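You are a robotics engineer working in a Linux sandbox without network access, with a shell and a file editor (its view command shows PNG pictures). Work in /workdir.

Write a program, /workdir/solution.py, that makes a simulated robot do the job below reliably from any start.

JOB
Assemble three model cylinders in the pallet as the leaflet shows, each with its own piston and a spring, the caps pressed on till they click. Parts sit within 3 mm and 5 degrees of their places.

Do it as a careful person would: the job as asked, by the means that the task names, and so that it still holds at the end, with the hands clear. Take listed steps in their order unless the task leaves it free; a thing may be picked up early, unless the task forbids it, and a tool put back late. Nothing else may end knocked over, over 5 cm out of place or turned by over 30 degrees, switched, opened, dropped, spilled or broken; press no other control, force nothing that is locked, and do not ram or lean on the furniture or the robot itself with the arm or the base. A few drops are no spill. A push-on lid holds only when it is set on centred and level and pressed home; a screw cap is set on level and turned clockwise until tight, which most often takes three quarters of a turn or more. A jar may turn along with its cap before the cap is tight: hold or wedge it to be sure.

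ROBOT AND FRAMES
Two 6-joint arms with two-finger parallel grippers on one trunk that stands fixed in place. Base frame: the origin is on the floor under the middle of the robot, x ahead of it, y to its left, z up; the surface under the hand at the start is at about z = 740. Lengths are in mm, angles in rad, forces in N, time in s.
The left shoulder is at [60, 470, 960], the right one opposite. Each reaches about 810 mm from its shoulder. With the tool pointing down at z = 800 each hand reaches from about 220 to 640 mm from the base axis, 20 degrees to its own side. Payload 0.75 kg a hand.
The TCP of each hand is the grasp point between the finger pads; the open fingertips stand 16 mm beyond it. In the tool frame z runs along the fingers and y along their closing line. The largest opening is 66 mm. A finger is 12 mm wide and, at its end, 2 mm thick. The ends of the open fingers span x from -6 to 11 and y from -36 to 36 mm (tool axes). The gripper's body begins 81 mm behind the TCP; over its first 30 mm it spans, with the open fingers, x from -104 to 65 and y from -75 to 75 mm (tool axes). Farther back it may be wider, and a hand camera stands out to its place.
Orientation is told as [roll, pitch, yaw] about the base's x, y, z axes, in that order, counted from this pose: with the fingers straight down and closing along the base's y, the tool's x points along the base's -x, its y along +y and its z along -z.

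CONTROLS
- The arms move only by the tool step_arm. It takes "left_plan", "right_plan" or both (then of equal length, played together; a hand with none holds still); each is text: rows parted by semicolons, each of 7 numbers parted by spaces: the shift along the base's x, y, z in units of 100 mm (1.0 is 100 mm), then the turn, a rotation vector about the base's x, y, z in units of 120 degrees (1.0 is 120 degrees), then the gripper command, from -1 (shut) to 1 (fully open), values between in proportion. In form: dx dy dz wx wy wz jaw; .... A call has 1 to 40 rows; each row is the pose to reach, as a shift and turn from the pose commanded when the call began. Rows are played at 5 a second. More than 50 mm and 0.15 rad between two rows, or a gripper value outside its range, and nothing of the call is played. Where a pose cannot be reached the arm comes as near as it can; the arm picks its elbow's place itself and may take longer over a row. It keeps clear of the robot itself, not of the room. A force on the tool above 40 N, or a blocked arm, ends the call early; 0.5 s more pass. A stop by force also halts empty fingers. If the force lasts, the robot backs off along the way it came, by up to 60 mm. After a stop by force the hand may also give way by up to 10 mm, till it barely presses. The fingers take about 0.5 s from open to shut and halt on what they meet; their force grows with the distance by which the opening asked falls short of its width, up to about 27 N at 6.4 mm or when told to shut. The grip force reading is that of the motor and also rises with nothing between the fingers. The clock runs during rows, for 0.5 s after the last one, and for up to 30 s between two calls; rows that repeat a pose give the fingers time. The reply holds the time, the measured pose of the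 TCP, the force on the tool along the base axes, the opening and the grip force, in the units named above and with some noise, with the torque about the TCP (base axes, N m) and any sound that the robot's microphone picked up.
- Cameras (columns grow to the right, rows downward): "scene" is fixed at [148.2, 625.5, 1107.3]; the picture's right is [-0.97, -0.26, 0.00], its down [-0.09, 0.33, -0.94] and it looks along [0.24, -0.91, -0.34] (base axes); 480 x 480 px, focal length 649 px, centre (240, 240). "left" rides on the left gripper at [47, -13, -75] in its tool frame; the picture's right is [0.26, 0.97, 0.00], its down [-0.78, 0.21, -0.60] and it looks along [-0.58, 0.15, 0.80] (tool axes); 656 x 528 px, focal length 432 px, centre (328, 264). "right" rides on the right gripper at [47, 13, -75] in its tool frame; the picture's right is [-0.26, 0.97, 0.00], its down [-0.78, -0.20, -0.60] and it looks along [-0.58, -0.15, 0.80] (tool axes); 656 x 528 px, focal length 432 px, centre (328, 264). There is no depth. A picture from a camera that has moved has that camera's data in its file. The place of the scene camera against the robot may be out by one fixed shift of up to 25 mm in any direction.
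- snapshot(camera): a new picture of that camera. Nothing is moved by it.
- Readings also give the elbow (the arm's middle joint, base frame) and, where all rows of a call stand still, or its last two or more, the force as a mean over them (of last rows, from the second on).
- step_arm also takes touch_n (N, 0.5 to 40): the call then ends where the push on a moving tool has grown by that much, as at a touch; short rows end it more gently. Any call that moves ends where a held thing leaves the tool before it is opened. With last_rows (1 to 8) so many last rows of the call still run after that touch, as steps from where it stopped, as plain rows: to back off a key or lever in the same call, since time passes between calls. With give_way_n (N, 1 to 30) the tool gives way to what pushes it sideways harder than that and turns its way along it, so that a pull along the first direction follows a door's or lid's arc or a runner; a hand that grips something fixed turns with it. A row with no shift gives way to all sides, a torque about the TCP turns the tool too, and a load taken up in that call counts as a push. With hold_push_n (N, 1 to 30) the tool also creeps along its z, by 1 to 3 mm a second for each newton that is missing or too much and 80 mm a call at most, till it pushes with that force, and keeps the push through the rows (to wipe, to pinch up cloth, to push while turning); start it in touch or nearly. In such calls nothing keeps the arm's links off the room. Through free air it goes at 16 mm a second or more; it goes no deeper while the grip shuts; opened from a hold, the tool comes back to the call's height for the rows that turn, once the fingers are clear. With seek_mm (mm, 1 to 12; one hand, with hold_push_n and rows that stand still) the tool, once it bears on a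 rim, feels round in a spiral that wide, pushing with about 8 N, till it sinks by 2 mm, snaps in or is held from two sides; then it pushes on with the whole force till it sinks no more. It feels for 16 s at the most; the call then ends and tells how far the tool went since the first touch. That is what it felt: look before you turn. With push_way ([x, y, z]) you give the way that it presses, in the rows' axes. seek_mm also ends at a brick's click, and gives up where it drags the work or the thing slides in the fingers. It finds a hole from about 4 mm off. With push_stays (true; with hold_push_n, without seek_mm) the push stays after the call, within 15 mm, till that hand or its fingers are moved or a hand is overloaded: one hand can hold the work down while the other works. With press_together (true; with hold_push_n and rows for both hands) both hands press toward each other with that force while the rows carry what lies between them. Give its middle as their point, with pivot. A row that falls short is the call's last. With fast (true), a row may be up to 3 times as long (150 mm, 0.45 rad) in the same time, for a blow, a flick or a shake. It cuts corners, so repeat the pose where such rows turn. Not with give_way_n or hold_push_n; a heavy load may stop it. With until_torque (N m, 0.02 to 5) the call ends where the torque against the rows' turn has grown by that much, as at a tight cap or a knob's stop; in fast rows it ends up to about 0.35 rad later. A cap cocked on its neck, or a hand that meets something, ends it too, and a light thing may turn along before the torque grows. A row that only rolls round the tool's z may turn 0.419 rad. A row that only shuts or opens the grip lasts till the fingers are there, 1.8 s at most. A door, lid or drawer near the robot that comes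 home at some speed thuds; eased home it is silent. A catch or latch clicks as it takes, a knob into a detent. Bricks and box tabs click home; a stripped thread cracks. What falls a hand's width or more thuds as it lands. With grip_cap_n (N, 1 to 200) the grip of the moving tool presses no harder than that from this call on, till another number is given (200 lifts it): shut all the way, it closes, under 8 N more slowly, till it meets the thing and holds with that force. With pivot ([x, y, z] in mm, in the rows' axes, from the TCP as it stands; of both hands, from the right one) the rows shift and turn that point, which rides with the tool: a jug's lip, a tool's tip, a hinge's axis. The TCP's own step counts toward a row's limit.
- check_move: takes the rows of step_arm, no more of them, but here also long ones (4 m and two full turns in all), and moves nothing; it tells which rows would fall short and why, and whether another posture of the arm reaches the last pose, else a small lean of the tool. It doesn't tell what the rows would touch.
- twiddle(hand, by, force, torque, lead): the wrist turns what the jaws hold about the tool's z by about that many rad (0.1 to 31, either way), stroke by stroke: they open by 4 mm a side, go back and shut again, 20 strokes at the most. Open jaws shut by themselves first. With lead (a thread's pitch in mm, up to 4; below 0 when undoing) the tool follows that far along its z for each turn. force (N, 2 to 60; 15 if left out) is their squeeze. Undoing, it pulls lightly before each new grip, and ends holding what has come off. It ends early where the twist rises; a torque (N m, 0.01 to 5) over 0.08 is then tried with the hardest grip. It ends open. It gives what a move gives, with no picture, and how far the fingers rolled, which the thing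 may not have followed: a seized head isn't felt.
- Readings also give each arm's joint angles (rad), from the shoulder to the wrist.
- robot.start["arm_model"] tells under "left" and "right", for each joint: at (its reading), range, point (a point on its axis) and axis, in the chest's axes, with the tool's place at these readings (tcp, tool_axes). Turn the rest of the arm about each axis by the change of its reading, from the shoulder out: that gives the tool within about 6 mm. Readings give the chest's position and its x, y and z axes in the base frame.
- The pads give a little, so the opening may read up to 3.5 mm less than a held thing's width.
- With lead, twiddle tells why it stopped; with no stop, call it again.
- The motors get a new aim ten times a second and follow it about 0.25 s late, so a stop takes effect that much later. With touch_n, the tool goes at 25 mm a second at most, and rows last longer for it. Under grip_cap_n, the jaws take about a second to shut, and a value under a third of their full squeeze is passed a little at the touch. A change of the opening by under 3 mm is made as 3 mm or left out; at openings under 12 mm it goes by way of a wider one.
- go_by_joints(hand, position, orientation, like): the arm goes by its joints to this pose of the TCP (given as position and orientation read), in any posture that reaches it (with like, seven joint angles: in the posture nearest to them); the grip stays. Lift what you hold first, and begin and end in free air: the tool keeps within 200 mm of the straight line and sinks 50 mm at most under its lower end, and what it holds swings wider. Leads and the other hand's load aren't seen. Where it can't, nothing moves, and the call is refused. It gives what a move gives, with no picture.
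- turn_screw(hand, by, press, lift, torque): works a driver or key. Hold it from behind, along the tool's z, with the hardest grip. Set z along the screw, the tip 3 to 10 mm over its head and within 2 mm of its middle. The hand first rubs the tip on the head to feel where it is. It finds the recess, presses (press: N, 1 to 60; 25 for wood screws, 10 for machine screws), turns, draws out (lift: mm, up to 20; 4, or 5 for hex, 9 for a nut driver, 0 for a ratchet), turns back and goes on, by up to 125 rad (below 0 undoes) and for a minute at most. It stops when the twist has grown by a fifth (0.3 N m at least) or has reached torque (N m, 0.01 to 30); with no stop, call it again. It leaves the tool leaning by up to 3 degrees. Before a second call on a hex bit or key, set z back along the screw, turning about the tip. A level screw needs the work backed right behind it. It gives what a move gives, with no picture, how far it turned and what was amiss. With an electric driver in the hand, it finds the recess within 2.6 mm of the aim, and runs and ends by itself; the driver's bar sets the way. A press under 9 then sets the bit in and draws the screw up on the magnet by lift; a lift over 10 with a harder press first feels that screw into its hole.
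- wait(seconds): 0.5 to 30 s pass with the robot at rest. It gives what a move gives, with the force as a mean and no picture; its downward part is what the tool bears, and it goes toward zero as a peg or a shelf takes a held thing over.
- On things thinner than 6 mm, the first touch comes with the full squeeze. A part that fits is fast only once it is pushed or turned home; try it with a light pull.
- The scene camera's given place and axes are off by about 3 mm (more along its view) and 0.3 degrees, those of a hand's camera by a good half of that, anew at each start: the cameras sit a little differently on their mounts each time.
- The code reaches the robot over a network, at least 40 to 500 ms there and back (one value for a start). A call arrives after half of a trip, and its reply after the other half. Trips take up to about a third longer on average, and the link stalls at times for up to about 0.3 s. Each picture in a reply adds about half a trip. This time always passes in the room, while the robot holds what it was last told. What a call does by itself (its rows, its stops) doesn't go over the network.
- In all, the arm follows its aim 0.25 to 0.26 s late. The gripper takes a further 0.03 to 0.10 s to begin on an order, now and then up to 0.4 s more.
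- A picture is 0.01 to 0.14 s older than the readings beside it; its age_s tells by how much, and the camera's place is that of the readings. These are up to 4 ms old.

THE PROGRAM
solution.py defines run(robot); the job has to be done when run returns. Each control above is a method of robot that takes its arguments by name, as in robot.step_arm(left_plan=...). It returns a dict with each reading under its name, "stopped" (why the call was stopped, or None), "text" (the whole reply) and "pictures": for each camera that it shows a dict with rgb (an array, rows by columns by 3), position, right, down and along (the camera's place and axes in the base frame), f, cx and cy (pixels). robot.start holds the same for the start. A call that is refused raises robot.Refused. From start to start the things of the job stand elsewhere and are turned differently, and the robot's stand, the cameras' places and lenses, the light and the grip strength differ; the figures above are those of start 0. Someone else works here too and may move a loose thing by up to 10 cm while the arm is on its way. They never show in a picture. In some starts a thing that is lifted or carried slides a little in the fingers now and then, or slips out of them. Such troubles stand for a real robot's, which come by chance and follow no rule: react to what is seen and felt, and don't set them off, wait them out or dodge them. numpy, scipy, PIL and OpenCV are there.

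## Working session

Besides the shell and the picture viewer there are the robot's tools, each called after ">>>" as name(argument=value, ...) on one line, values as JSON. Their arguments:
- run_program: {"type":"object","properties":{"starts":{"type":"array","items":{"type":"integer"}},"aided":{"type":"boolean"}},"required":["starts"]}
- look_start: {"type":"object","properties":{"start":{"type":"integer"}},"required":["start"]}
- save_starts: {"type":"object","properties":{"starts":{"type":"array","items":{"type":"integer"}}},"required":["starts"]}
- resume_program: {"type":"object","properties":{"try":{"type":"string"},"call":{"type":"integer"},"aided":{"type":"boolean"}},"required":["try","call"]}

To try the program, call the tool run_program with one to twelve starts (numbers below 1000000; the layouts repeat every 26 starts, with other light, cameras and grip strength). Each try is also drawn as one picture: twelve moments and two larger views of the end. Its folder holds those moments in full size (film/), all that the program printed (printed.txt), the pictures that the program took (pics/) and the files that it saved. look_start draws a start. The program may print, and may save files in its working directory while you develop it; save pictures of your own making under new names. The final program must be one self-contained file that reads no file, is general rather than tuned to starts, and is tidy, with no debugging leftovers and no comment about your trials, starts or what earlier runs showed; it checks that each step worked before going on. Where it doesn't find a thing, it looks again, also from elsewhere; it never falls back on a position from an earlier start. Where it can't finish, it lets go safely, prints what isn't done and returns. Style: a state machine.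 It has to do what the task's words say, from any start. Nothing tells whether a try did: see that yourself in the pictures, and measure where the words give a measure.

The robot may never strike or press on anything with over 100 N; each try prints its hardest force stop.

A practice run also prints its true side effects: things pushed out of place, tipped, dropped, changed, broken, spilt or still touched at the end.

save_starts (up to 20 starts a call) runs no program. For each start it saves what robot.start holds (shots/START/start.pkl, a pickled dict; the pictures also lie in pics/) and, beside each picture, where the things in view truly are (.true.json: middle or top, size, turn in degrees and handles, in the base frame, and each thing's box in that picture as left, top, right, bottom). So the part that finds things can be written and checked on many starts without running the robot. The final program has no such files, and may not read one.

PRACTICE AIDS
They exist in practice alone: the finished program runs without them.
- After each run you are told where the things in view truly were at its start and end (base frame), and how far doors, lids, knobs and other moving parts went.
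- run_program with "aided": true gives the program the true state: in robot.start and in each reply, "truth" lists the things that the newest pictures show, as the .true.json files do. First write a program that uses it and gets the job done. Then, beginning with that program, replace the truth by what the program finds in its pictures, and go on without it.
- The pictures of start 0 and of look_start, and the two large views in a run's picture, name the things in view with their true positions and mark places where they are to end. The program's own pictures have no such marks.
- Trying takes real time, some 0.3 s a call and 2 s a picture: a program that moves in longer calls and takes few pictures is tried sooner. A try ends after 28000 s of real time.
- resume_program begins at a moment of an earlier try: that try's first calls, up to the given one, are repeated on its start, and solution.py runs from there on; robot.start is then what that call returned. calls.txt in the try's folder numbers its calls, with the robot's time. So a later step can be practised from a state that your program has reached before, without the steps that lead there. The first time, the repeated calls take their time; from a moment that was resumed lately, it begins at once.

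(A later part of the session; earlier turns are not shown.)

```bash
cd /workdir && cat src/a_geom.py src/c_arm.py
```

```text
"""Assembles three model cylinders (body, piston, spring, cap) in the pallet.

The arms' readings are some degrees off and their joints stick, so:
  * every hand picture is fitted to the known outlines of the things in view, and a
    Kalman filter learns from that both where the things are and how the arms err;
  * every fine move ends in a fading shake of the joints, which frees them of friction.
Lengths are in mm, angles in rad unless a name or comment says otherwise.
"""
from collections import namedtuple
from contextlib import suppress
from itertools import product
from operator import itemgetter

import cv2
import numpy as np
from scipy.optimize import least_squares
from scipy.spatial.transform import Rotation

TABLE = 740.0
UP = np.array([0.0, 0.0, 1.0])
TOOL_DOWN = np.diag([-1.0, 1.0, -1.0])
SIDES = ("left", "right")


# ---------------------------------------------------------------- rigid motions

def turn(vector):
    return cv2.Rodrigues(np.asarray(vector, float))[0]


def turn_between(first, second):
    return Rotation.from_matrix(second[:3, :3] @ first[:3, :3].T).as_rotvec()


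def frame(position=(0, 0, 0), axes=np.eye(3)):
    pose = np.eye(4)
    pose[:3, :3], pose[:3, 3] = axes, position
    return pose


def squared(axes):
    u, _, v = np.linalg.svd(axes)
    return u @ v


def carry(pose, points):
    return np.asarray(points, float) @ pose[:3, :3].T + pose[:3, 3]


def carry_back(pose, points):
    return (np.asarray(points, float) - pose[:3, 3]) @ pose[:3, :3]


def placed(pose, curve):
    """The points and tangents of a curve that is given in a pose's frame."""
    return carry(pose, curve[:, :3]), curve[:, 3:6] @ pose[:3, :3].T


def posed(pose, curve):
    return np.column_stack([*placed(pose, curve), curve[:, 6]])


def nudged(pose, twist):
    """The pose shifted by twist[:3] and turned about its own origin by twist[3:]."""
    return frame(pose[:3, 3] + twist[:3], turn(twist[3:]) @ pose[:3, :3])


def shifted(pose, shift):
    return frame(pose[:3, 3] + shift, pose[:3, :3])


def raised(pose, height):
    return shifted(pose, UP * height)


def twist_between(first, second):
    return np.r_[second[:3, 3] - first[:3, 3], turn_between(first, second)]


def lever(offset):
    """Restates a twist for a point that lies at this offset."""
    matrix = np.eye(6)
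    matrix[:3, 3:] = np.cross(np.eye(3), offset).T
    return matrix


def both(axes):
    return np.kron(np.eye(2), axes)


def unit(vectors):
    return vectors / (np.linalg.norm(vectors, axis=-1, keepdims=True) + 1e-12)


def grid(reach, step):
    """Level shifts on a square grid."""
    steps = np.arange(-int(reach / step), int(reach / step) + 1) * step
    x, y = np.meshgrid(steps, steps)
    return np.c_[x.ravel(), y.ravel(), np.zeros(x.size)]


def level_distance(first, second):
    return float(np.linalg.norm((first - second)[:2]))


def slant(pose):
    """Degrees between a pose's z and the vertical."""
    return float(np.degrees(np.arccos(np.clip(pose[2, 2], -1, 1))))


# ---------------------------------------------------------------- shapes
# A shape gives its outline as seen from an eye (points, tangents and weights, in its own
# frame, which stands on the middle of its foot), a patch, its solid, and hulls and straight
# walls that hold all its edges. A weight below zero marks a point that tells only which way the
# edges near it run.

# Points of one colour, the share of them that should show it, and a gain for a faint outline.
Patch = namedtuple("Patch", "points colour needed gain", defaults=(0.6, 1.0))
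PLAIN_PATCH = Patch(np.zeros((0, 3)), None)


def ring(radius, z, step, weight=1.0, centre=(0, 0)):
    count = int(np.clip(2 * np.pi * radius / step, 10, 72))
    angle = np.arange(count) * 2 * np.pi / count
    cos, sin = np.cos(angle), np.sin(angle)
    return np.c_[centre[0] + radius * cos, centre[1] + radius * sin, np.full(count, z),
                 -sin, cos, np.zeros(count), np.full(count, weight)]


def line(start, end, step, weight=1.0):
    start, end = np.array(start, float), np.array(end, float)
    count = int(np.clip(np.linalg.norm(end - start) / step, 2, 40))
    part = (np.arange(count)[:, None] + 0.5) / count
    return np.c_[start + (end - start) * part, np.tile(unit(end - start), (count, 1)),
                 np.full(count, weight)]


def flanks(radius, low, high, eye, step, weight=1.0):
    bearing = np.arctan2(eye[1], eye[0])
    spread = np.arccos(min(1.0, radius / max(np.hypot(eye[0], eye[1]), 1e-6)))
    feet = [(radius * np.cos(a), radius * np.sin(a)) for a in (bearing - spread, bearing + spread)]
    return np.vstack([line((*foot, low), (*foot, high), step, weight) for foot in feet])


def rectangle(half_x, half_y, z, step, weight=1.0, centre=(0, 0)):
    corners = [(centre[0] + a * half_x, centre[1] + b * half_y, z)
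               for a, b in ((-1, -1), (1, -1), (1, 1), (-1, 1), (-1, -1))]
    return np.vstack([line(a, b, step, weight) for a, b in zip(corners, corners[1:])])


def sides(*boxes):
    """For each of four sides, its corners on all of the rectangles (half_x, half_y, z)."""
    corners = np.array([(-1, -1, 1), (1, -1, 1), (1, 1, 1), (-1, 1, 1), (-1, -1, 1)])
    return [np.vstack([corners[side:side + 2] * box for box in boxes]) for side in range(4)]


def facing(curve, eye):
    """Which points of an anticlockwise level curve have their outer side toward the eye."""
    outward = np.c_[curve[:, 4], -curve[:, 3]]
    return ((eye[:2] - curve[:, :2]) * outward).sum(1) > 0


class Round:
    """A turned part: rings (radius, z, weight) and tubes (inner, outer, low, high)."""
    yaws, walls, ends = (0.0,), [], [frame()]      # ends: the poses that map it onto itself

    def __init__(self, kind, colour, rings, tubes, face, core, rests):
        self.kind, self.colour, self.rings, self.tubes = kind, colour, rings, tubes
        self.rests = np.array(rests)    # the slants, in degrees, at which it rests on a flat
        self.radius = max(tube[1] for tube in tubes)
        self.height = max(tube[3] for tube in tubes)
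        self.middle, self.reach = UP * self.height / 2, np.hypot(self.radius, self.height)
        self.face, self.core = (np.vstack([ring(r, z, r / 2.5)[:, :3] for r, z in circles])
                                for circles in (face, core))
        self.hulls = [np.vstack([ring(outer, z, 6)[:, :3] for z in ends]) for _, outer, *ends in tubes]
        # Poses over a spot on the ground: as it is laid out, and as it may lie after a fall.
        self.stances = [frame(), frame(UP * Tray.POST)] if kind == "cap" else [frame()]
        self.tumbles = self.stances[1:]
        for tilt in np.radians([*rests, *(tilt for tilt in np.arange(22, 170, 22.5)
                                          if abs(tilt - self.rests).min() > 10)]):
            for azimuth in np.linspace(0, 2 * np.pi, 1 + int(19.5 * np.sin(tilt)), endpoint=False):
                axes = turn(UP * azimuth) @ turn([0, tilt, 0])
                self.tumbles.append(frame(np.r_[-axes[:2] @ self.middle, -self.lowest(axes[2, 2])], axes))

    def rise(self, eye):
        return unit(eye - self.middle)[2]

    def patch(self, eye):
        return Patch(self.face if self.rise(eye) > 0.5 else self.core, self.colour)

    def lowest(self, rise):
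        """The height of its lowest point over its foot's middle, if its axis rises by so much."""
        return min(z * rise - outer * np.sqrt(max(0.0, 1 - rise ** 2))
                   for _, outer, *ends in self.tubes for z in ends)

    def outline(self, eye, step):
        curves = [ring(r, z, step, weight) for r, z, weight in self.rings]
        return curves + [flanks(outer, low + 0.5, high - 0.5, eye, step)
                         for _, outer, low, high in self.tubes if high - low > 8]

    def solid(self, points, margin):
        radius, z = np.hypot(points[..., 0], points[..., 1]), points[..., 2]
        inside = np.zeros(z.shape, bool)
        for inner, outer, low, high in self.tubes:
            inside |= ((radius >= (inner - margin if inner else 0)) & (radius < outer + margin)
                       & (z > low - margin) & (z < high + margin))
        return inside

    def distance(self, points):
        radius, z = np.hypot(points[..., 0], points[..., 1]), points[..., 2]
        return np.min([np.maximum(np.maximum(radius - outer, inner - radius - 99 * (inner == 0)),
                                  np.maximum(z - high, low - z))
                       for inner, outer, low, high in self.tubes], axis=0)


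class Spring(Round):
    """Only the outermost edges of the wire are used, so the coils' turn doesn't matter."""
    COIL, WIRE = 7.3, 0.6
    ends = [frame(), frame(UP * 20, TOOL_DOWN)]

    def __init__(self):
        super().__init__("spring", "wire", [], [(6.7, 7.9, 0, 20)], [(self.COIL, 19.4)],
                         [(7, z) for z in (1, 7, 13, 19)], (0, 90))
        self.tumbles = [pose for pose in self.tumbles if slant(pose) < 50 or abs(slant(pose) - 90) < 1]

    def patch(self, eye):
        if self.rise(eye) > 0.7:
            return Patch(self.face, self.colour)
        return Patch(self.core, self.colour, 0.95 if np.linalg.norm(eye) > 130 else 0.6, 1.5)

    def outline(self, eye, step):
        curves, rise = [flanks(self.radius, 2, 18, eye, step, 0.7)], self.rise(eye)
        if abs(rise) < 0.7:
            coils = np.vstack([ring(self.COIL, z, step / 1.5, -1) for z in (4.5, 8.2, 11.8, 15.5)])
            curves.append(coils[coils[:, :2] @ unit(eye[:2]) > 0.8 * self.COIL])
        for z, near in ((self.WIRE, rise > 0), (self.height - self.WIRE, rise <= 0)):
            wire = ring(self.COIL, z, step / 1.5)
            across = unit(np.cross(wire[:, 3:6], eye - wire[:, :3]))
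            across *= np.sign((across[:, :2] * wire[:, :2]).sum(1))[:, None]
            outer, inner = wire.copy(), wire.copy()
            outer[:, :3] += self.WIRE * across
            inner[:, :3] -= self.WIRE * across
            toward = facing(wire, eye)
            curves += [outer[toward]] if near else [outer[~toward], inner]
        return curves

    def solid(self, points, margin):
        return super().solid(points, margin) & (margin > 0)


class Tray:
    kind, half, height, floor, reach = "tray", (74.7, 92.2), 12.0, 5.0, 120.0
    yaws, stances = np.radians(np.arange(-30, 31, 3)), [frame(UP * z) for z in (-14, 0, 14)]
    middle, hulls = UP * height / 2, []
    walls = sides((*half, 0), (*half, height), (half[0] - 4, half[1] - 4, floor))
    POST = 10.0     # the caps are laid out on posts of this height, the springs on low pins

    def __init__(self, colour):
        self.colour = colour
        self.posts = [(x, y, radius, self.floor + height) for y in (-55, 0, 55) if colour == "green"
                      for x, radius, height in ((33, 12, self.POST), (33, 4, 14), (-33, 6, 4))]

    def patch(self, eye):
        return Patch(rectangle(self.half[0] - 9, self.half[1] - 9, self.floor, 14)[:, :3], self.colour)

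    def outline(self, eye, step):
        rim = rectangle(*self.half, self.height, 1.5 * step)
        near = facing(rim, eye)
        foot = rim[near] * [1, 1, 0, 1, 1, 1, 0.3]
        return [rim[~near], foot]

    def solid(self, points, margin):
        x, y, z = np.abs(points[..., 0]), np.abs(points[..., 1]), points[..., 2]
        beyond = np.maximum(x - self.half[0], y - self.half[1])
        return (beyond < margin) & (beyond > -3) & (z < self.height + margin)

    def distance(self, points):
        beyond = (np.abs(points[..., :2]) - self.half).max(-1)
        return np.min([np.maximum(np.abs(beyond + 1.5) - 1.5, points[..., 2] - self.height)]
                      + [np.maximum(np.hypot(points[..., 0] - x, points[..., 1] - y) - radius, points[..., 2] - top)
                         for x, y, radius, top in self.posts], axis=0)

    def top(self, points):
        return self.floor * (np.abs(points[..., :2]) < self.half).all(-1)


class Pallet:
    kind, half, height, reach = "pallet", (50.0, 112.0), 24.0, 125.0
    block, base, floor = (36.0, 100.0), 10.0, 15.0
    pockets, mark_x = (64.0, 0.0, -64.0), -43.0
    yaws, stances, middle = np.radians(np.arange(-21, 22, 3)), [frame()], UP * height / 2
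    hulls = [ring(21.5, 24, 6, 1, (0, y))[:, :3] for y in pockets]
    walls = sides((*half, 0), (*half, base), (*block, height))

    def patch(self, eye):
        return PLAIN_PATCH

    def outline(self, eye, step):
        curves = [rectangle(*self.block, self.height, 1.5 * step, 0.7),
                  rectangle(*self.half, self.base, 1.5 * step, 0.5)]
        mouths = np.vstack([ring(21.45, self.height, step, 1, (0, y)) for y in self.pockets])
        throats = np.vstack([ring(20.4, self.height - 1, step, 0.7, (0, y)) for y in self.pockets])
        marks = np.vstack([rectangle(4, 15, self.base + 0.3, step, 1, (self.mark_x, y))
                           for y in self.pockets])
        return curves + [mouths, throats[~facing(throats, eye)], marks]

    def solid(self, points, margin):
        margin = min(margin, 0.0)
        x, y, z = np.abs(points[..., 0]), np.abs(points[..., 1]), points[..., 2]
        pocket = np.hypot(x, np.minimum(y, np.abs(y - self.pockets[0]))) < 20.9 - margin
        return ((x < self.block[0] + margin) & (y < self.block[1] + margin)
                & (z < self.height + margin) & ~(pocket & (z > self.floor)))

    def distance(self, points):
        return np.minimum((np.abs(points) - (*self.block, self.height)).max(-1),
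                          (np.abs(points) - (*self.half, self.base)).max(-1))

    def top(self, points):
        level = np.abs(points[..., :2])
        return np.where((level < self.block).all(-1), self.height, self.base * (level < self.half).all(-1))


def body(colour, bore):
    return Round("body", colour,
                 [(19.9, 24.8, 1), (15.5, 25, 0.7), (bore + 0.4, 20.5, 0.7), (19.9, 0.2, 0.7)],
                 [(15.2, 20, 0, 25), (bore, 19, 0, 21), (0, 19, 0, 2)],
                 [(17.7, 25)], [(14, 4), (14, 16)], (0, 90, 180))


def piston(colour, radius):
    return Round("piston", colour,
                 [(3.9, 18.9, 1), (radius, 2.9, 0.7), (radius, 0.2, 1)],
                 [(0, radius, 0, 3), (0, 4, 2, 19)],
                 [(2, 19), (radius - 1.5, 3)], [(1.5, 6), (1.5, 11), (1.5, 16), (radius - 3, 1.5)],
                 (0, 90 + np.degrees(np.arctan2(radius - 4, 16))))


def cap():
    return Round("cap", "cyan",
                 [(19.9, 8.9, 1), (4.2, 9, 0.7), (19.9, 4.1, 0.7), (14.9, 0.1, 1), (4.2, 0, 0.5)],
                 [(4.2, 20, 4, 9), (4.2, 15, 0, 5)], [(10, 9), (16, 9)], [(10, 4), (16, 6.5)], (0, 180))


# ---------------------------------------------------------------- the arms

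JOINTS = [0, 1, 3, 4, 5, 6]
STIFFNESS = np.array([60, 205, 245, 15, 100, 15]) * 1000.0      # of the joints, in N mm per rad
STICKING = np.array([0.9, 1.6, 1.8, 1.8, 2.6, 2.0]) / 1000      # what a shake leaves of friction
PLAY = np.array([4, 13, -5.5, 4, 4, 5]) / 1000      # command that it takes to free a joint
WOBBLE = np.array([0.6] * 3 + [0.005] * 3)          # what no model of the arm's errors explains
# Doubt about the joints' offsets, their bending, the tool's and the shoulder's seats, and wobble.
ERRORS = np.r_[0.03, 0.015, 0.02, 0.05, 0.03, 0.04, [0.01] * 3,
               [1.5] * 3, [0.015] * 3, [3.0] * 3, [0.005] * 3, WOBBLE]
METRIC = np.array([1, 1, 1, 200, 200, 200])
WIDE = 66.0


class Interrupted(Exception):
    """A move was ended early by the robot."""


def shake(first, last, waves):
    """Rows of joint offsets: waves whose height runs from first to last times PLAY."""
    rows = 6 * waves
    return np.outer(np.linspace(first, last, rows) * np.sin((np.arange(rows) + 0.5) * np.pi / 3), PLAY)


def between(first, second, part):
    return nudged(first, part * twist_between(first, second))


def tool_axes(heading, lean):
    """The fingers close along a level line and lean out toward the heading."""
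    return turn(UP * heading) @ turn([0, -lean, 0]) @ TOOL_DOWN


class Droop:
    """A Kalman filter for how far the joints rest from their command.

    Its states: five weights that bear on the joints, a rest for each joint that holds
    only nearby, and the twist by which the remembered command is off.
    """
    NEARBY = np.array([0.7, 1, 1, 1.5, 1.5, 1.5]) / 1000

    def __init__(self):
        self.values = np.r_[0.021, 0.011, -0.007, np.zeros(8)]
        self.cov = np.diag(np.r_[0.012, 0.008, [0.008] * 3, self.NEARBY, [8.0] * 3, [0.004] * 3] ** 2)
        self.last = np.zeros(6)

    @staticmethod
    def terms(pose, joints):
        wrist = (lever(-200 * pose[:3, 2]) @ joints)[2]
        loads = np.zeros((6, 5))
        loads[[1, 2], [0, 1]] = wrist[1:3] / (500, 300)
        loads[[1, 2, 4], [2, 3, 4]] = (joints[2] - wrist)[[1, 2, 4]] / 200
        return np.c_[loads, np.eye(6)]

    def at(self, pose, joints):
        return self.terms(pose, joints) @ self.values

    def lose_command(self):
        self.cov[11:, :] = self.cov[:, 11:] = 0
        self.cov[11:, 11:] = np.diag(np.square([8.0] * 3 + [0.02] * 3))

    def learn(self, q, pose, joints, lag):
        """Takes in a command less its reading; returns the twist that mends the command."""
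        kept, near = np.exp(-np.linalg.norm(q - self.last) / 0.3), slice(5, 11)
        self.last = q
        self.values[near] *= kept
        self.cov[near, :] *= kept
        self.cov[:, near] *= kept
        self.cov[near, near] += (1 - kept ** 2) * np.diag(self.NEARBY ** 2)
        matrix = np.c_[self.terms(pose, joints), np.linalg.inv(joints)]
        link = self.cov @ matrix.T
        gain = link @ np.linalg.inv(matrix @ link + np.diag(STICKING ** 2))
        change = gain @ (lag - self.at(pose, joints))
        self.values, self.cov = self.values + change[:11], self.cov - gain @ link.T
        return -change[11:]


class Arm:
    """One arm: its chain, the errors of its readings, and its moves between true poses."""

    def __init__(self, side, robot, world):
        self.side, self.robot, self.world = side, robot, world
        start = robot.start
        model = start["arm_model"][side]
        chest = frame(start["chest position"], squared(np.array(start["chest axes"]).T))
        self.home = np.array(model["at"])[JOINTS]
        self.limits = np.array(model["range"])[JOINTS]
        self.points = carry(chest, np.array(model["point"])[JOINTS])
        self.axes = unit(np.array(model["axis"])[JOINTS] @ chest[:3, :3].T)
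        self.tool = chest @ frame(model["tcp"], squared(np.array(model["tool_axes"]).T))
        self.shoulder = self.points[1]
        self.slot = world.enrol(self, len(ERRORS))
        self.q, self.cached, self.clicks = self.home, None, 0
        self.read(start)
        self.unlearn()
        self.droop = Droop()
        self.command = frame(self.commanding(self.q)[:3, 3], TOOL_DOWN)
        self.mount = np.linalg.inv(self.chain(self.q)[0]) @ camera_pose(start["pictures"][side])
        self.mounted = False
        self.opening = WIDE

    def unlearn(self):
        """Takes the readings for true, with all the doubt that is due to them."""
        cov = self.world.cov
        cov[self.slot, :] = cov[:, self.slot] = 0
        cov[self.slot, self.slot] = ERRORS ** 2
        self.error, self.cached = np.zeros(len(ERRORS)), None
        self.world.narrow(self.sensitivity(len(cov))[:3], 7.0)
        self.goal = self.last_look = self.pose()

    def chain(self, q):
        """The tool's pose as the robot reckons it, and its twist per turn of each joint."""
        rotation, shift, axes, points = np.eye(3), np.zeros(3), [], []
        for axis, point, angle in zip(self.axes, self.points, q - self.home):
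            axes.append(rotation @ axis)
            points.append(rotation @ point + shift)
            rotation = rotation @ turn(axis * angle)
            shift = points[-1] - rotation @ point
        pose = frame(shift, rotation) @ self.tool
        return pose, np.c_[np.cross(axes, pose[:3, 3] - points), axes].T

    def truly(self, q):
        """The tool's true pose at these readings, and its twist per unit of each error."""
        pose, joints = self.chain(q + self.error[:6])
        pitching = joints[:, [1, 2, 4]]
        rest = np.hstack([pitching * pitching[2] / 400, both(pose[:3, :3]),
                          lever(pose[:3, 3] - self.shoulder), np.eye(6)])
        return nudged(pose, rest @ self.error[6:]), np.hstack([joints, rest])

    def solve(self, pose, q, model):
        """Joint readings that come nearest to the pose."""
        for _ in range(25):
            now, matrix = model(q)
            miss, matrix = twist_between(now, pose) * METRIC, matrix[:, :6] * METRIC[:, None]
            step = np.linalg.solve(matrix.T @ matrix + 4 * np.eye(6), matrix.T @ miss)
            size = np.abs(step).max()
            q = q + step * min(1.0, 0.4 / (size + 1e-9))
            q[2] = max(q[2], 0.1)
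            if size < 2e-5:
                break
        return q

    def reaches(self, pose, bend=0.55):
        """Whether the arm gets there with its elbow and wrist bent by at least so much."""
        if np.linalg.norm(carry(pose, [0, 0, -200]) - self.shoulder) > 620:
            return False
        q = self.solve(pose, self.home, self.truly)
        miss = twist_between(self.truly(q)[0], pose) * METRIC
        return bool(np.abs(miss).max() < 0.5 and q[2] > bend and q[4] > 0.8 * bend - 0.1
                    and (q > self.limits[:, 0] + 0.1).all() and (q < self.limits[:, 1] - 0.1).all())

    def detour(self, first, last):
        """A pose to pass on a wide turn, so that the wrist goes round the way that it can."""
        if np.linalg.norm(turn_between(first, last)) < 2.0:
            return []
        halfway = (self.q + self.solve(last, self.home, self.truly)) / 2
        return [frame((first + last)[:3, 3] / 2, self.truly(halfway)[0][:3, :3])]

    def bearing(self, place):
        return np.arctan2(place[1] - self.shoulder[1], place[0] - self.shoulder[0])

    def correct(self, change):
        self.error, self.cached = self.error + change, None

    def state(self):
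        if self.cached is None:
            self.cached = self.truly(self.q)
        return self.cached

    def pose(self):
        return self.state()[0]

    def camera(self):
        return self.pose() @ self.mount

    def sensitivity(self, size):
        matrix = np.zeros((6, size))
        matrix[:, self.slot] = self.state()[1]
        return matrix

    def read(self, reply):
        self.force = float(np.linalg.norm(reply[self.side + "_force"]))
        self.clicks += any(word in str(reply.get("heard")) for word in ("snap", "click"))
        axes = Rotation.from_euler("xyz", reply[self.side + "_orientation"]).as_matrix() @ TOOL_DOWN
        angles = np.array(reply[self.side + "_joint angles"])[JOINTS]
        self.q = self.solve(frame(reply[self.side + "_position"], axes), angles, self.chain)
        self.gap, self.cached = reply[self.side + "_finger_gap"], None

    def snapshot(self):
        shot = self.robot.snapshot(camera=self.side)["pictures"][self.side]
        moved = np.linalg.norm(twist_between(self.last_look, self.pose()) * METRIC)
        self.world.fade(self, self.slot[-6:], self.error[-6:], WOBBLE, 0.97 * np.exp(-moved / 90))
        self.last_look = self.pose()
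        picture = Picture(shot)
        if not self.mounted and self.opening == WIDE:
            mount = picture.fit_mount(self.mount, self.gap)
            if mount is not None:
                self.mount, self.mounted = mount, True
        picture.hide_fingers(self.mount, self.gap)
        return picture

    def commanding(self, q):
        """The command under which the joints rest at these readings."""
        return self.chain(q + self.droop.at(*self.chain(q)))[0]

    def take_bearings(self):
        """Starts afresh from where the arm is, when it has not done as it was told."""
        self.command, self.goal = self.commanding(self.q), self.pose()
        self.droop.lose_command()

    def play(self, path):
        """Commands a list of joint readings, row by row."""
        self.send([self.commanding(q) for q in path])

    def send(self, commands):
        poses = [self.command]
        for last in commands:
            first = poses[-1]
            twist = twist_between(first, last)
            count = int(max(np.linalg.norm(twist[:3]) / 45, np.linalg.norm(twist[3:]) / 0.14)) + 1
            poses += [between(first, last, k / count) for k in range(1, count + 1)]
        scale, jaw = np.array([100] * 3 + [np.radians(120)] * 3), 2 * self.opening / WIDE - 1
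        for first in range(1, len(poses), 40):
            batch = poses[first:first + 40]
            rows = [np.r_[twist_between(self.command, pose) / scale, jaw] for pose in batch]
            plan = "; ".join(" ".join("%.6f" % value for value in row) for row in rows)
            try:
                reply = self.robot.step_arm(**{self.side + "_plan": plan})
            except self.robot.Refused as refusal:
                self.goal = self.pose()
                raise Interrupted(refusal) from refusal
            self.read(reply)
            self.command = batch[-1]
            if reply["stopped"]:
                self.take_bearings()
                raise Interrupted(reply["stopped"])

    def joints_along(self, poses):
        path = [self.q]
        for pose in poses:
            path.append(self.solve(pose, path[-1], self.truly))
        return np.array(path[1:])

    def travel(self, *stops, stride=28.0):
        """Goes through the poses along straight lines, with a lead for the joints' friction."""
        poses = [self.goal]
        for stop in stops:
            first = poses[-1]
            count = int(1.5 * np.linalg.norm(twist_between(first, stop) * METRIC) / stride) + 2
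            parts = np.arange(1, count + 1) / count
            poses += [between(first, stop, part * part * (3 - 2 * part)) for part in parts]
        path = self.joints_along(poses)
        lead = 0.85 * np.abs(PLAY) * np.clip(np.diff(path, axis=0) / 0.0006, -1, 1)
        self.goal = stops[-1]
        self.play([*(path[1:] + lead), path[-1] + lead[-1], path[-1]])
        if np.linalg.norm(twist_between(self.goal, self.pose()) * METRIC) > 30:
            self.take_bearings()

    def settle(self, pose, swing=1.7):
        """Comes to rest on a nearby pose in free air, and learns how the command is off."""
        q = self.joints_along([pose])[0]
        self.goal = pose
        self.play([*(q + shake(swing, 0.3, 5)), q])
        lag = self.solve(self.command, self.q, self.chain) - self.q
        self.command = nudged(self.command, self.droop.learn(self.q, *self.chain(self.q), lag))

    def ease(self, pose, swing=1.15):
        """Goes slowly to a nearby pose, shaking just enough to keep the joints free."""
        waves = int(np.clip(np.linalg.norm(twist_between(self.goal, pose)[:3]) / 5, 2, 4))
        offsets = np.r_[shake(swing, swing, waves), shake(swing, 0.4, 2), np.zeros((1, 6))]
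        parts = np.minimum(np.arange(1, len(offsets) + 1) / (6 * waves), 1)
        path = self.joints_along([between(self.goal, pose, part) for part in parts])
        self.goal = pose
        self.play(path + offsets)

    def grip(self, opening):
        """Opens or shuts the fingers where the hand is."""
        self.opening = float(np.clip(opening, 0, WIDE))
        self.send([self.command] * 4)

    def push(self, force):
        """Bears down with the fingertips, by the joints' torques alone, so nothing slides."""
        pose, joints = self.chain(self.q)
        torque = -force * (lever(pose[:3, :3] @ TOE) @ joints)[2]
        first, last = self.command, self.commanding(self.q + torque / STIFFNESS)
        self.send([between(first, last, part) for part in (0.2, 0.4, 0.6, 0.8, 1, 1, 1)])
        self.goal = self.pose()
```

```bash
cd /workdir && cat src/b_vision.py
```

```text
# ---------------------------------------------------------------- pictures

TIP = np.array([3.5, 0.0, 15.9])        # middle of the fingertips' ends, in the tool frame
TOE = np.array([7.0, 0.0, 15.9])        # their lowest corner, when the hand leans


def camera_pose(shot):
    return frame(shot["position"], squared(np.c_[shot["right"], shot["down"], shot["along"]]))


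def doubled(direction):
    """A picture's direction at twice its angle, so that opposite ones are alike."""
    x, y = direction.T
    return np.array([x * x - y * y, 2 * x * y]).T


def finger_edges(gap):
    """The fingers' outline in the tool frame; the last column tells the brighter side."""
    edges = []
    for sign in (1, -1):
        def at(x, out, z):
            return np.array([x, sign * (gap / 2 + out), z])
        edges += [line(at(7.0, 0, 15.9), at(0.0, 0, 15.9), 0.9, -sign),
                  line(at(-2.1, 0.2, 13.9), at(-16, 4.02, -25), 1.7, -sign),
                  line(at(8.8, 3.4, 13.7), at(14.75, 15.4, -15), 1.3, sign)]
    return np.vstack(edges)


class Picture:
    """One hand camera picture, with its edges and colours."""

    def __init__(self, shot):
        self.f, self.centre = shot["f"], np.array([shot["cx"], shot["cy"]]) - 0.5
        self.rgb = cv2.GaussianBlur(np.asarray(shot["rgb"], np.float32), (0, 0), 0.7)
        self.size = np.array(self.rgb.shape[1::-1])
        self.tone = 12 * np.sqrt(self.rgb + 25)
        self.free = self.gate = np.ones(self.rgb.shape[:2], np.float32)
        self.fields, self.tints, self.borders = {}, {}, {}

    def showing(self, shape):
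        """The picture in which to seek a shape's outline."""
        if isinstance(shape, Tray) and shape.colour not in self.borders:
            self.borders[shape.colour] = Bordered(self, shape.colour)
        return self.borders[shape.colour] if isinstance(shape, Tray) else self

    def project(self, camera, points):
        local = carry_back(camera, points)
        depth = np.maximum(local[..., 2:], 1.0)
        return self.centre + self.f * local[..., :2] / depth, local[..., 2]

    def normals(self, camera, points, tangents):
        """Pixels, the curve's normals there, and pixels gained per mm of a point's shift."""
        pixels, depth = self.project(camera, points)
        along = unit(self.project(camera, points + 0.1 * tangents)[0] - pixels)
        normal = np.c_[along[:, 1], -along[:, 0]]
        pull = np.c_[normal * self.f, -((pixels - self.centre) * normal).sum(1)]
        return pixels, normal, pull / np.maximum(depth, 1.0)[:, None] @ camera[:3, :3].T

    def hide_fingers(self, mount, gap):
        hidden = np.zeros(self.rgb.shape[:2], np.uint8)
        corners = np.array([[8.4, 0, 16], [8.4, 2.5, 16], [13.5, 13, -9], [27, 24, -38],
                            [10, 60, -55], [-23, 6, -45], [-1.4, 0, 16]]) + [0, gap / 2, 0]
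        for sign in (1, -1):
            cv2.fillPoly(hidden, [np.int32(self.project(mount, corners * [1, sign, 1])[0])], 1)
        self.free = 1 - cv2.dilate(hidden, np.ones((7, 7), np.uint8)).astype(np.float32)
        self.free[:3] = self.free[-3:] = self.free[:, :3] = self.free[:, -3:] = 0

    def pick(self, image, pixels):
        whole = np.clip(np.rint(pixels), 0, self.size - 1).astype(np.int32)
        return image[whole[..., 1], whole[..., 0]]

    def field(self, blur):
        """Edge direction as a doubled angle, of length 1 on a clear edge, and the free area."""
        if blur not in self.fields:
            tone = cv2.GaussianBlur(self.tone, (0, 0), 0.5 + blur / 4)
            dx, dy = (cv2.Sobel(tone, -1, a, 1 - a) / 8 for a in (1, 0))
            xx, xy, yy = (dx * dx).sum(2), (dx * dy).sum(2), (dy * dy).sum(2)
            floor = 3.0 + 4 * np.median(xx + yy)
            field = np.dstack([xx - yy, 2 * xy]) * (self.free / (xx + yy + floor))[..., None]
            self.fields[blur] = np.dstack([cv2.GaussianBlur(self.sift(field), (0, 0), blur), self.free])
        return self.fields[blur]

    def sift(self, field):
        return field * self.gate[..., None]

    def weights(self, pixels, normal, weight):
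        """Columns of weights for an outline's points; the first one is for the whole outline."""
        return np.abs(weight)[:, None]

    def tint(self, colour):
        """1 where the picture has this colour."""
        if not self.tints:
            red, green, blue = np.moveaxis(self.rgb + 4, 2, 0)
            top, low = self.rgb.max(2) + 4, self.rgb.min(2) + 4
            light = np.percentile(top[self.free > 0], 90)
            plain = low > 0.66 * top
            ripple = cv2.GaussianBlur(np.abs(cv2.Laplacian(cv2.GaussianBlur(self.tone.mean(2), (0, 0), 0.8), -1)), (0, 0), 2.5)
            self.tints = {
                "red": (red > 1.7 * green) & (red > 1.6 * blue) & (green < 1.45 * blue) & (red > 60),
                "black": (top < 0.42 * light) & (top - low < 24),
                "silver": plain & (top > 0.42 * light),
                "wire": ripple > 0.6 + 2 * np.median(ripple),
                "cyan": (blue > 1.45 * red) & (green > 1.25 * red) & (blue > 0.5 * light),
                "blue": (blue > 1.25 * red) & (blue > 1.15 * green),
                "green": (green > 1.2 * red) & (green > 1.2 * blue)}
            self.tints = {name: mask * self.free for name, mask in self.tints.items()}
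        return self.tints[colour]

    def outlined(self, pixels, colour, width):
        """Which pixels have enough edges of this colour round them to lie on a thing so wide."""
        edges = np.linalg.norm(self.field(2.5)[..., :2], axis=2) * cv2.dilate(self.tint(colour), np.ones((5, 5)))
        return self.pick(cv2.blur(edges, (int(width), int(width))), pixels) > 2.0 / width

    def edges(self, pixels, normal, span, brighter=None):
        """Where the best edge within span pixels lies along each normal, and how strong it is."""
        steps = np.arange(-span - 1, span + 1.01, 0.5)
        path = pixels[:, None] + steps[None, :, None] * normal[:, None]
        along = np.c_[-normal[:, 1], normal[:, 0]][:, None]
        profile = 0
        for offset in (-1.5, 0, 1.5):
            where = (path + offset * along).astype(np.float32)
            profile = profile + cv2.remap(self.rgb, where[..., 0], where[..., 1], cv2.INTER_LINEAR,
                                          borderMode=cv2.BORDER_REPLICATE) / 3
        slope = profile[:, 2:] - profile[:, :-2]
        if brighter is None:
            strength = np.linalg.norm(slope, axis=2)
        else:
            strength = np.maximum(0, slope.sum(2) * brighter[:, None]) / 1.7
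        before, here, after, steps = strength[:, :-2], strength[:, 1:-1], strength[:, 2:], steps[2:-2]
        merit = (((here >= before) & (here > after)) * self.pick(self.gate, path[:, 2:-2])
                 * np.sqrt(here) * np.exp(-(steps / span) ** 2))
        best = np.arange(len(pixels)), merit.argmax(1)
        bend = np.minimum(before[best] - 2 * here[best] + after[best], -1e-6)
        offset = steps[best[1]] + np.clip(0.25 * (before[best] - after[best]) / bend, -0.3, 0.3)
        return pixels + offset[:, None] * normal, here[best] * (merit[best] > 0)

    def scores(self, camera, curve, patch, shifts, blur):
        """How well an outline (and the colour of a patch) fits at each of some shifts."""
        middle = shifts.mean(0)
        pixels, normal, _ = self.normals(camera, curve[:, :3] + middle, curve[:, 3:6])
        moved = np.float32(shifts @ camera[:3, :3]).T[:, :, None]

        def under(image, points):
            x, y, z = np.float32(carry_back(camera, points)).T[:, None] + moved
            zoom = np.float32(self.f) / np.maximum(z, 1)
            return cv2.remap(image, x * zoom + np.float32(self.centre[0]),
                             y * zoom + np.float32(self.centre[1]), cv2.INTER_NEAREST)

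        weights = np.float32(self.weights(pixels, normal, curve[:, 6]))
        found = under(self.field(blur), curve[:, :3]).reshape(len(shifts), -1)
        wanted = np.float32(np.c_[doubled(normal), np.zeros(len(curve))])[..., None] * weights[:, None]
        score = (found @ wanted.reshape(-1, weights.shape[1])
                 / np.maximum(found[:, 2::3] @ weights, 0.6 * weights.sum(0)))
        score = (score[:, 0] + score.min(1)) / 2
        if patch.colour:
            share = (under(self.tint(patch.colour), patch.points).sum(1)
                     / np.maximum(under(self.free, patch.points).sum(1), 1))
            score = score * patch.gain * np.clip(1 - (patch.needed - share) / (1.2 - patch.needed), 0, 1)
        return score

    def fit_mount(self, given, gap):
        """The camera's true place on the hand, from the fingers' outline, or None."""
        edges = finger_edges(gap)
        twist, spread = np.zeros(6), np.array([3, 3, 4, 0.005, 0.005, 0.005])
        for span in (22, 12, 6, 3):
            pixels, normal, _ = self.normals(nudged(given, twist), edges[:, :3], edges[:, 3:6])
            found, strength = self.edges(pixels, normal, span, edges[:, 6])

            def misfit(scaled):
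                seen = self.project(nudged(given, scaled * spread), edges[:, :3])[0]
                return np.r_[((seen - found) * normal).sum(1)[strength > 6], scaled]
            result = least_squares(misfit, twist / spread, loss="soft_l1", f_scale=0.3)
            twist = result.x * spread
        return nudged(given, twist) if (np.abs(result.fun) < 0.6).sum() > 0.7 * len(edges) else None


class Bordered(Picture):
    """A picture in which only the border of one colour counts as an edge."""

    def __init__(self, picture, colour):
        gate = cv2.morphologyEx(picture.tint(colour), cv2.MORPH_GRADIENT, np.ones((5, 5)))
        vars(self).update(vars(picture), gate=gate, fields={})


class Sifted(Picture):
    """A picture in which to find what is new: without soft shadows and the known things' edges."""
    WAYS = np.array([[np.cos(angle), np.sin(angle)] for angle in np.arange(6) * np.pi / 3])

    def __init__(self, picture):
        vars(self).update(vars(picture), free=picture.free.copy(), fields={}, tints={})
        self.tone = 1.5 * (self.tone - cv2.GaussianBlur(self.tone, (0, 0), 3.0))
        self.ruled = np.zeros((*self.free.shape, 2), np.float32)

    @staticmethod
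    def paint(image, corners, value, width):
        hull = cv2.convexHull(np.int32(np.rint(corners)))
        cv2.fillConvexPoly(image, hull, value)
        cv2.polylines(image, [hull], True, value, width)

    def cover(self, corners):
        """Nothing between these corners counts."""
        self.paint(self.free, corners, 0.0, 5)

    def rule_out(self, corners):
        """No edge between these corners counts that runs as from the first to the second."""
        self.paint(self.ruled, corners, doubled(unit(corners[1] - corners[0])).tolist(), 6)

    def sift(self, field):
        return field * np.clip(2.7 + 3.3 * (unit(field) * self.ruled).sum(2, keepdims=True), 0, 1)

    def weights(self, pixels, normal, weight):
        """Curves that fall together count once, and there is a column for each way of edge."""
        apart, double = pixels[:, None] - pixels, doubled(normal)
        near = np.exp(-(apart * normal).sum(2) ** 2 / 12 - (apart ** 2).sum(2) / 100)
        weight = np.abs(weight) / (near * np.maximum(double @ double.T, 0)).sum(1).clip(1)
        return weight[:, None] * np.c_[np.ones(len(weight)), 1 + double @ self.WAYS.T]


# ---------------------------------------------------------------- what is known of the room

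RESTING = np.array([30, 30, 0.1, 0.001, 0.001, 0.1])    # doubt about a thing that stands level
SEEN, FOUND, PLAIN = 0.3, 0.35, 0.52    # least score of a thing: where expected, near there, anywhere
NOVEL = 0.19                            # and in a sifted picture


class Thing:
    """A part, tray or pallet. Its pose is kept in the frame of its holder, if it has one."""

    def __init__(self, name, shape, world):
        self.name, self.shape = name, shape
        self.local, self.holder = None, None
        self.last_place, self.refuted = None, []
        self.slot = world.enrol(self, 6)

    def correct(self, change):
        if self.local is not None:
            self.local = nudged(self.local, change)

    def pose(self):
        return self.local if self.holder is None else self.holder.pose() @ self.local

    def place(self):
        return self.pose()[:3, 3]

    def middle(self):
        return carry(self.pose(), self.shape.middle)

    def forget(self):
        if self.local is not None:
            self.last_place, self.local, self.holder = self.middle(), None, None

    def known(self):
        return self.local is not None and (not isinstance(self.holder, Thing) or self.holder.known())

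    def held(self):
        return isinstance(self.holder, Arm)

    def sensitivity(self, size):
        """The thing's twist per unit of each of the filter's states."""
        matrix = np.zeros((6, size))
        if self.holder is None:
            matrix[:, self.slot] = np.eye(6)
            return matrix
        holder = self.holder.pose()
        matrix[:, self.slot] = both(holder[:3, :3])
        return matrix + lever(self.place() - holder[:3, 3]) @ self.holder.sensitivity(size)


class World:
    """A Kalman filter over the arms' errors and the things' poses."""

    def __init__(self):
        self.members, self.things = [], []
        self.cov = np.zeros((0, 0))

    def enrol(self, member, count):
        """Makes room for a member's states."""
        self.members.append(member)
        self.cov = np.pad(self.cov, (0, count))
        return np.arange(len(self.cov) - count, len(self.cov))

    def add(self, name, shape):
        self.things.append(Thing(name, shape, self))
        return self.things[-1]

    def known(self):
        return [thing for thing in self.things if thing.known()]

    def put(self, thing, pose, spread, holder=None):
        """Starts a thing's pose afresh."""
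        thing.local = pose if holder is None else np.linalg.inv(holder.pose()) @ pose
        thing.holder = holder
        self.cov[thing.slot, :] = self.cov[:, thing.slot] = 0
        self.loosen(thing, spread)

    def loosen(self, thing, spread):
        """Adds doubt, told along the base's axes."""
        axes = np.eye(6) if thing.holder is None else both(thing.holder.pose()[:3, :3])
        self.cov[np.ix_(thing.slot, thing.slot)] += axes.T @ np.diag(np.square(spread)) @ axes

    def remember(self):
        return self.cov.copy(), [dict(vars(member)) for member in self.members]

    def restore(self, memory):
        self.cov = memory[0].copy()
        for member, values in zip(self.members, memory[1]):
            vars(member).update(values)

    def narrow(self, matrix, spread):
        """Takes in that these sums of the states are about zero."""
        link = self.cov @ matrix.T
        self.cov = self.cov - link @ np.linalg.solve(matrix @ link + spread ** 2 * np.eye(len(matrix)), link.T)

    def fade(self, member, slot, values, spread, kept):
        """Lets some of a member's states drift back toward zero."""
        self.cov[slot, :] *= kept
        self.cov[:, slot] *= kept
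        self.cov[slot, slot] += (1 - kept ** 2) * np.square(spread)
        change = np.zeros(len(self.cov))
        change[slot] = (kept - 1) * values
        member.correct(change[member.slot])

    def relative(self, thing, arm):
        """The thing's twist as the hand sees it, per unit of each state."""
        size = len(self.cov)
        return (thing.sensitivity(size)
                - lever(thing.place() - arm.pose()[:3, 3]) @ arm.sensitivity(size))

    def doubt(self, thing, arm):
        matrix = self.relative(thing, arm)
        return np.sqrt(np.maximum(np.diag(matrix @ self.cov @ matrix.T), 0))

    def outline(self, picture, camera, shape, pose, others=(), pixels_apart=7.0):
        """A shape's outline in its own frame, less what it or other things hide."""
        eye = carry_back(pose, camera[:3, 3])
        step = pixels_apart * np.linalg.norm(eye) / picture.f
        curve = np.vstack(shape.outline(eye, step))
        march = np.r_[0.9, 1.8, np.arange(3, 45, 2.0), np.arange(45, 120, 3.5)]
        rays = curve[:, None, :3] + march[:, None] * unit(eye - curve[:, None, :3])
        shown = ~shape.solid(rays[:, :24], -0.35).any(1)
        rays = carry(pose, rays)
        for other in others:
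            near = np.linalg.norm(rays[:, ::4] - other.place(), axis=2).min(1) < other.shape.reach + 8
            if near.any():
                shown[near] &= ~other.shape.solid(carry_back(other.pose(), rays[near]), 0.7).any(1)
        return curve[shown]

    def match(self, picture, camera, shape, pose, shifts, turns, blur, others=()):
        """The best of the pose's shifted and turned copies, and its score."""
        middle, best = shifted(pose, shifts.mean(0)), (pose, 0.0)
        curve = self.outline(picture, camera, shape, middle, others, 9.0)
        patch = shape.patch(carry_back(middle, camera[:3, 3]))
        for vector in turns if len(curve) > 5 else ():
            trial = nudged(pose, np.r_[0, 0, 0, vector])
            score = picture.showing(shape).scores(camera, posed(trial, curve),
                                                  patch._replace(points=carry(trial, patch.points)), shifts, blur)
            if score.max() > best[1]:
                best = (shifted(trial, shifts[score.argmax()]), float(score.max()))
        return best

    def in_view(self, picture, camera, shape, pose):
        """The share of a shape's outline that lies in the free part of the picture."""
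        curve = np.vstack(shape.outline(carry_back(pose, camera[:3, 3]), 4.0))
        pixels, depth = picture.project(camera, carry(pose, curve[:, :3]))
        return float(np.mean(picture.pick(picture.free, pixels) * (depth > 40) * (depth < 520)))

    def fit(self, picture, arm, guesses, span=4.0):
        """Takes in a picture. guesses maps each thing to use to its rough pose in it."""
        camera = arm.camera()
        curves, pixels = {}, {}
        for thing, guess in guesses.items():
            others = [other for other in self.known() if other is not thing]
            curve = self.outline(picture, camera, thing.shape, guess, others)
            where = picture.normals(camera, *placed(guess, curve))
            shown = (picture.pick(picture.free, where[0]) > 0) & (curve[:, 6] > 0)
            if shown.sum() > 5:
                curves[thing], pixels[thing] = curve[shown], (where[0][shown], where[1][shown])
        size = len(self.cov)
        total, agreed = np.zeros(size), {}
        weights = np.zeros((size, size))
        spans = [span * 0.7 ** k for k in range(8) if span * 0.7 ** k > 2.2] + [2.2, 2.0, 1.6]
        for stage, span in enumerate(spans if curves else ()):
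            found = {thing: picture.showing(thing.shape).edges(*pixels[thing], span) for thing in curves}
            for again in range(3):
                weights, pull = np.zeros((size, size)), np.zeros(size)
                for thing, curve in curves.items():
                    pose, (edge, strength) = thing.pose(), found[thing]
                    points, tangents = placed(pose, curve)
                    seen, normal, gain = picture.normals(arm.camera(), points, tangents)
                    miss = ((edge - seen) * normal).sum(1)
                    doubtful = ((edge - pixels[thing][0]) * normal).sum(1) if stage + again == 0 else miss
                    weight = (curve[:, 6] * strength ** 2 / (strength ** 2 + 36)
                              / (1 + (3.5 * doubtful / span) ** 2) / 0.9 ** 2)
                    rows = np.c_[gain, np.cross(points - pose[:3, 3], gain)]
                    matrix = self.relative(thing, arm)
                    weights += matrix.T @ (rows.T @ (rows * weight[:, None])) @ matrix
                    pull += matrix.T @ (rows.T @ (weight * miss))
                    agreed[thing] = float(np.mean((np.abs(miss) < 0.9) & (strength > 3)))
                    if again == 2:
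                        pixels[thing] = (seen, normal)
                step = np.linalg.solve(np.eye(size) + self.cov @ weights,
                                       self.cov @ (pull + weights @ total)) - total
                for member in self.members:
                    member.correct(step[member.slot])
                total += step
        cov = np.linalg.solve(np.eye(size) + self.cov @ weights, self.cov)
        self.cov = (cov + cov.T) / 2
        return agreed
```

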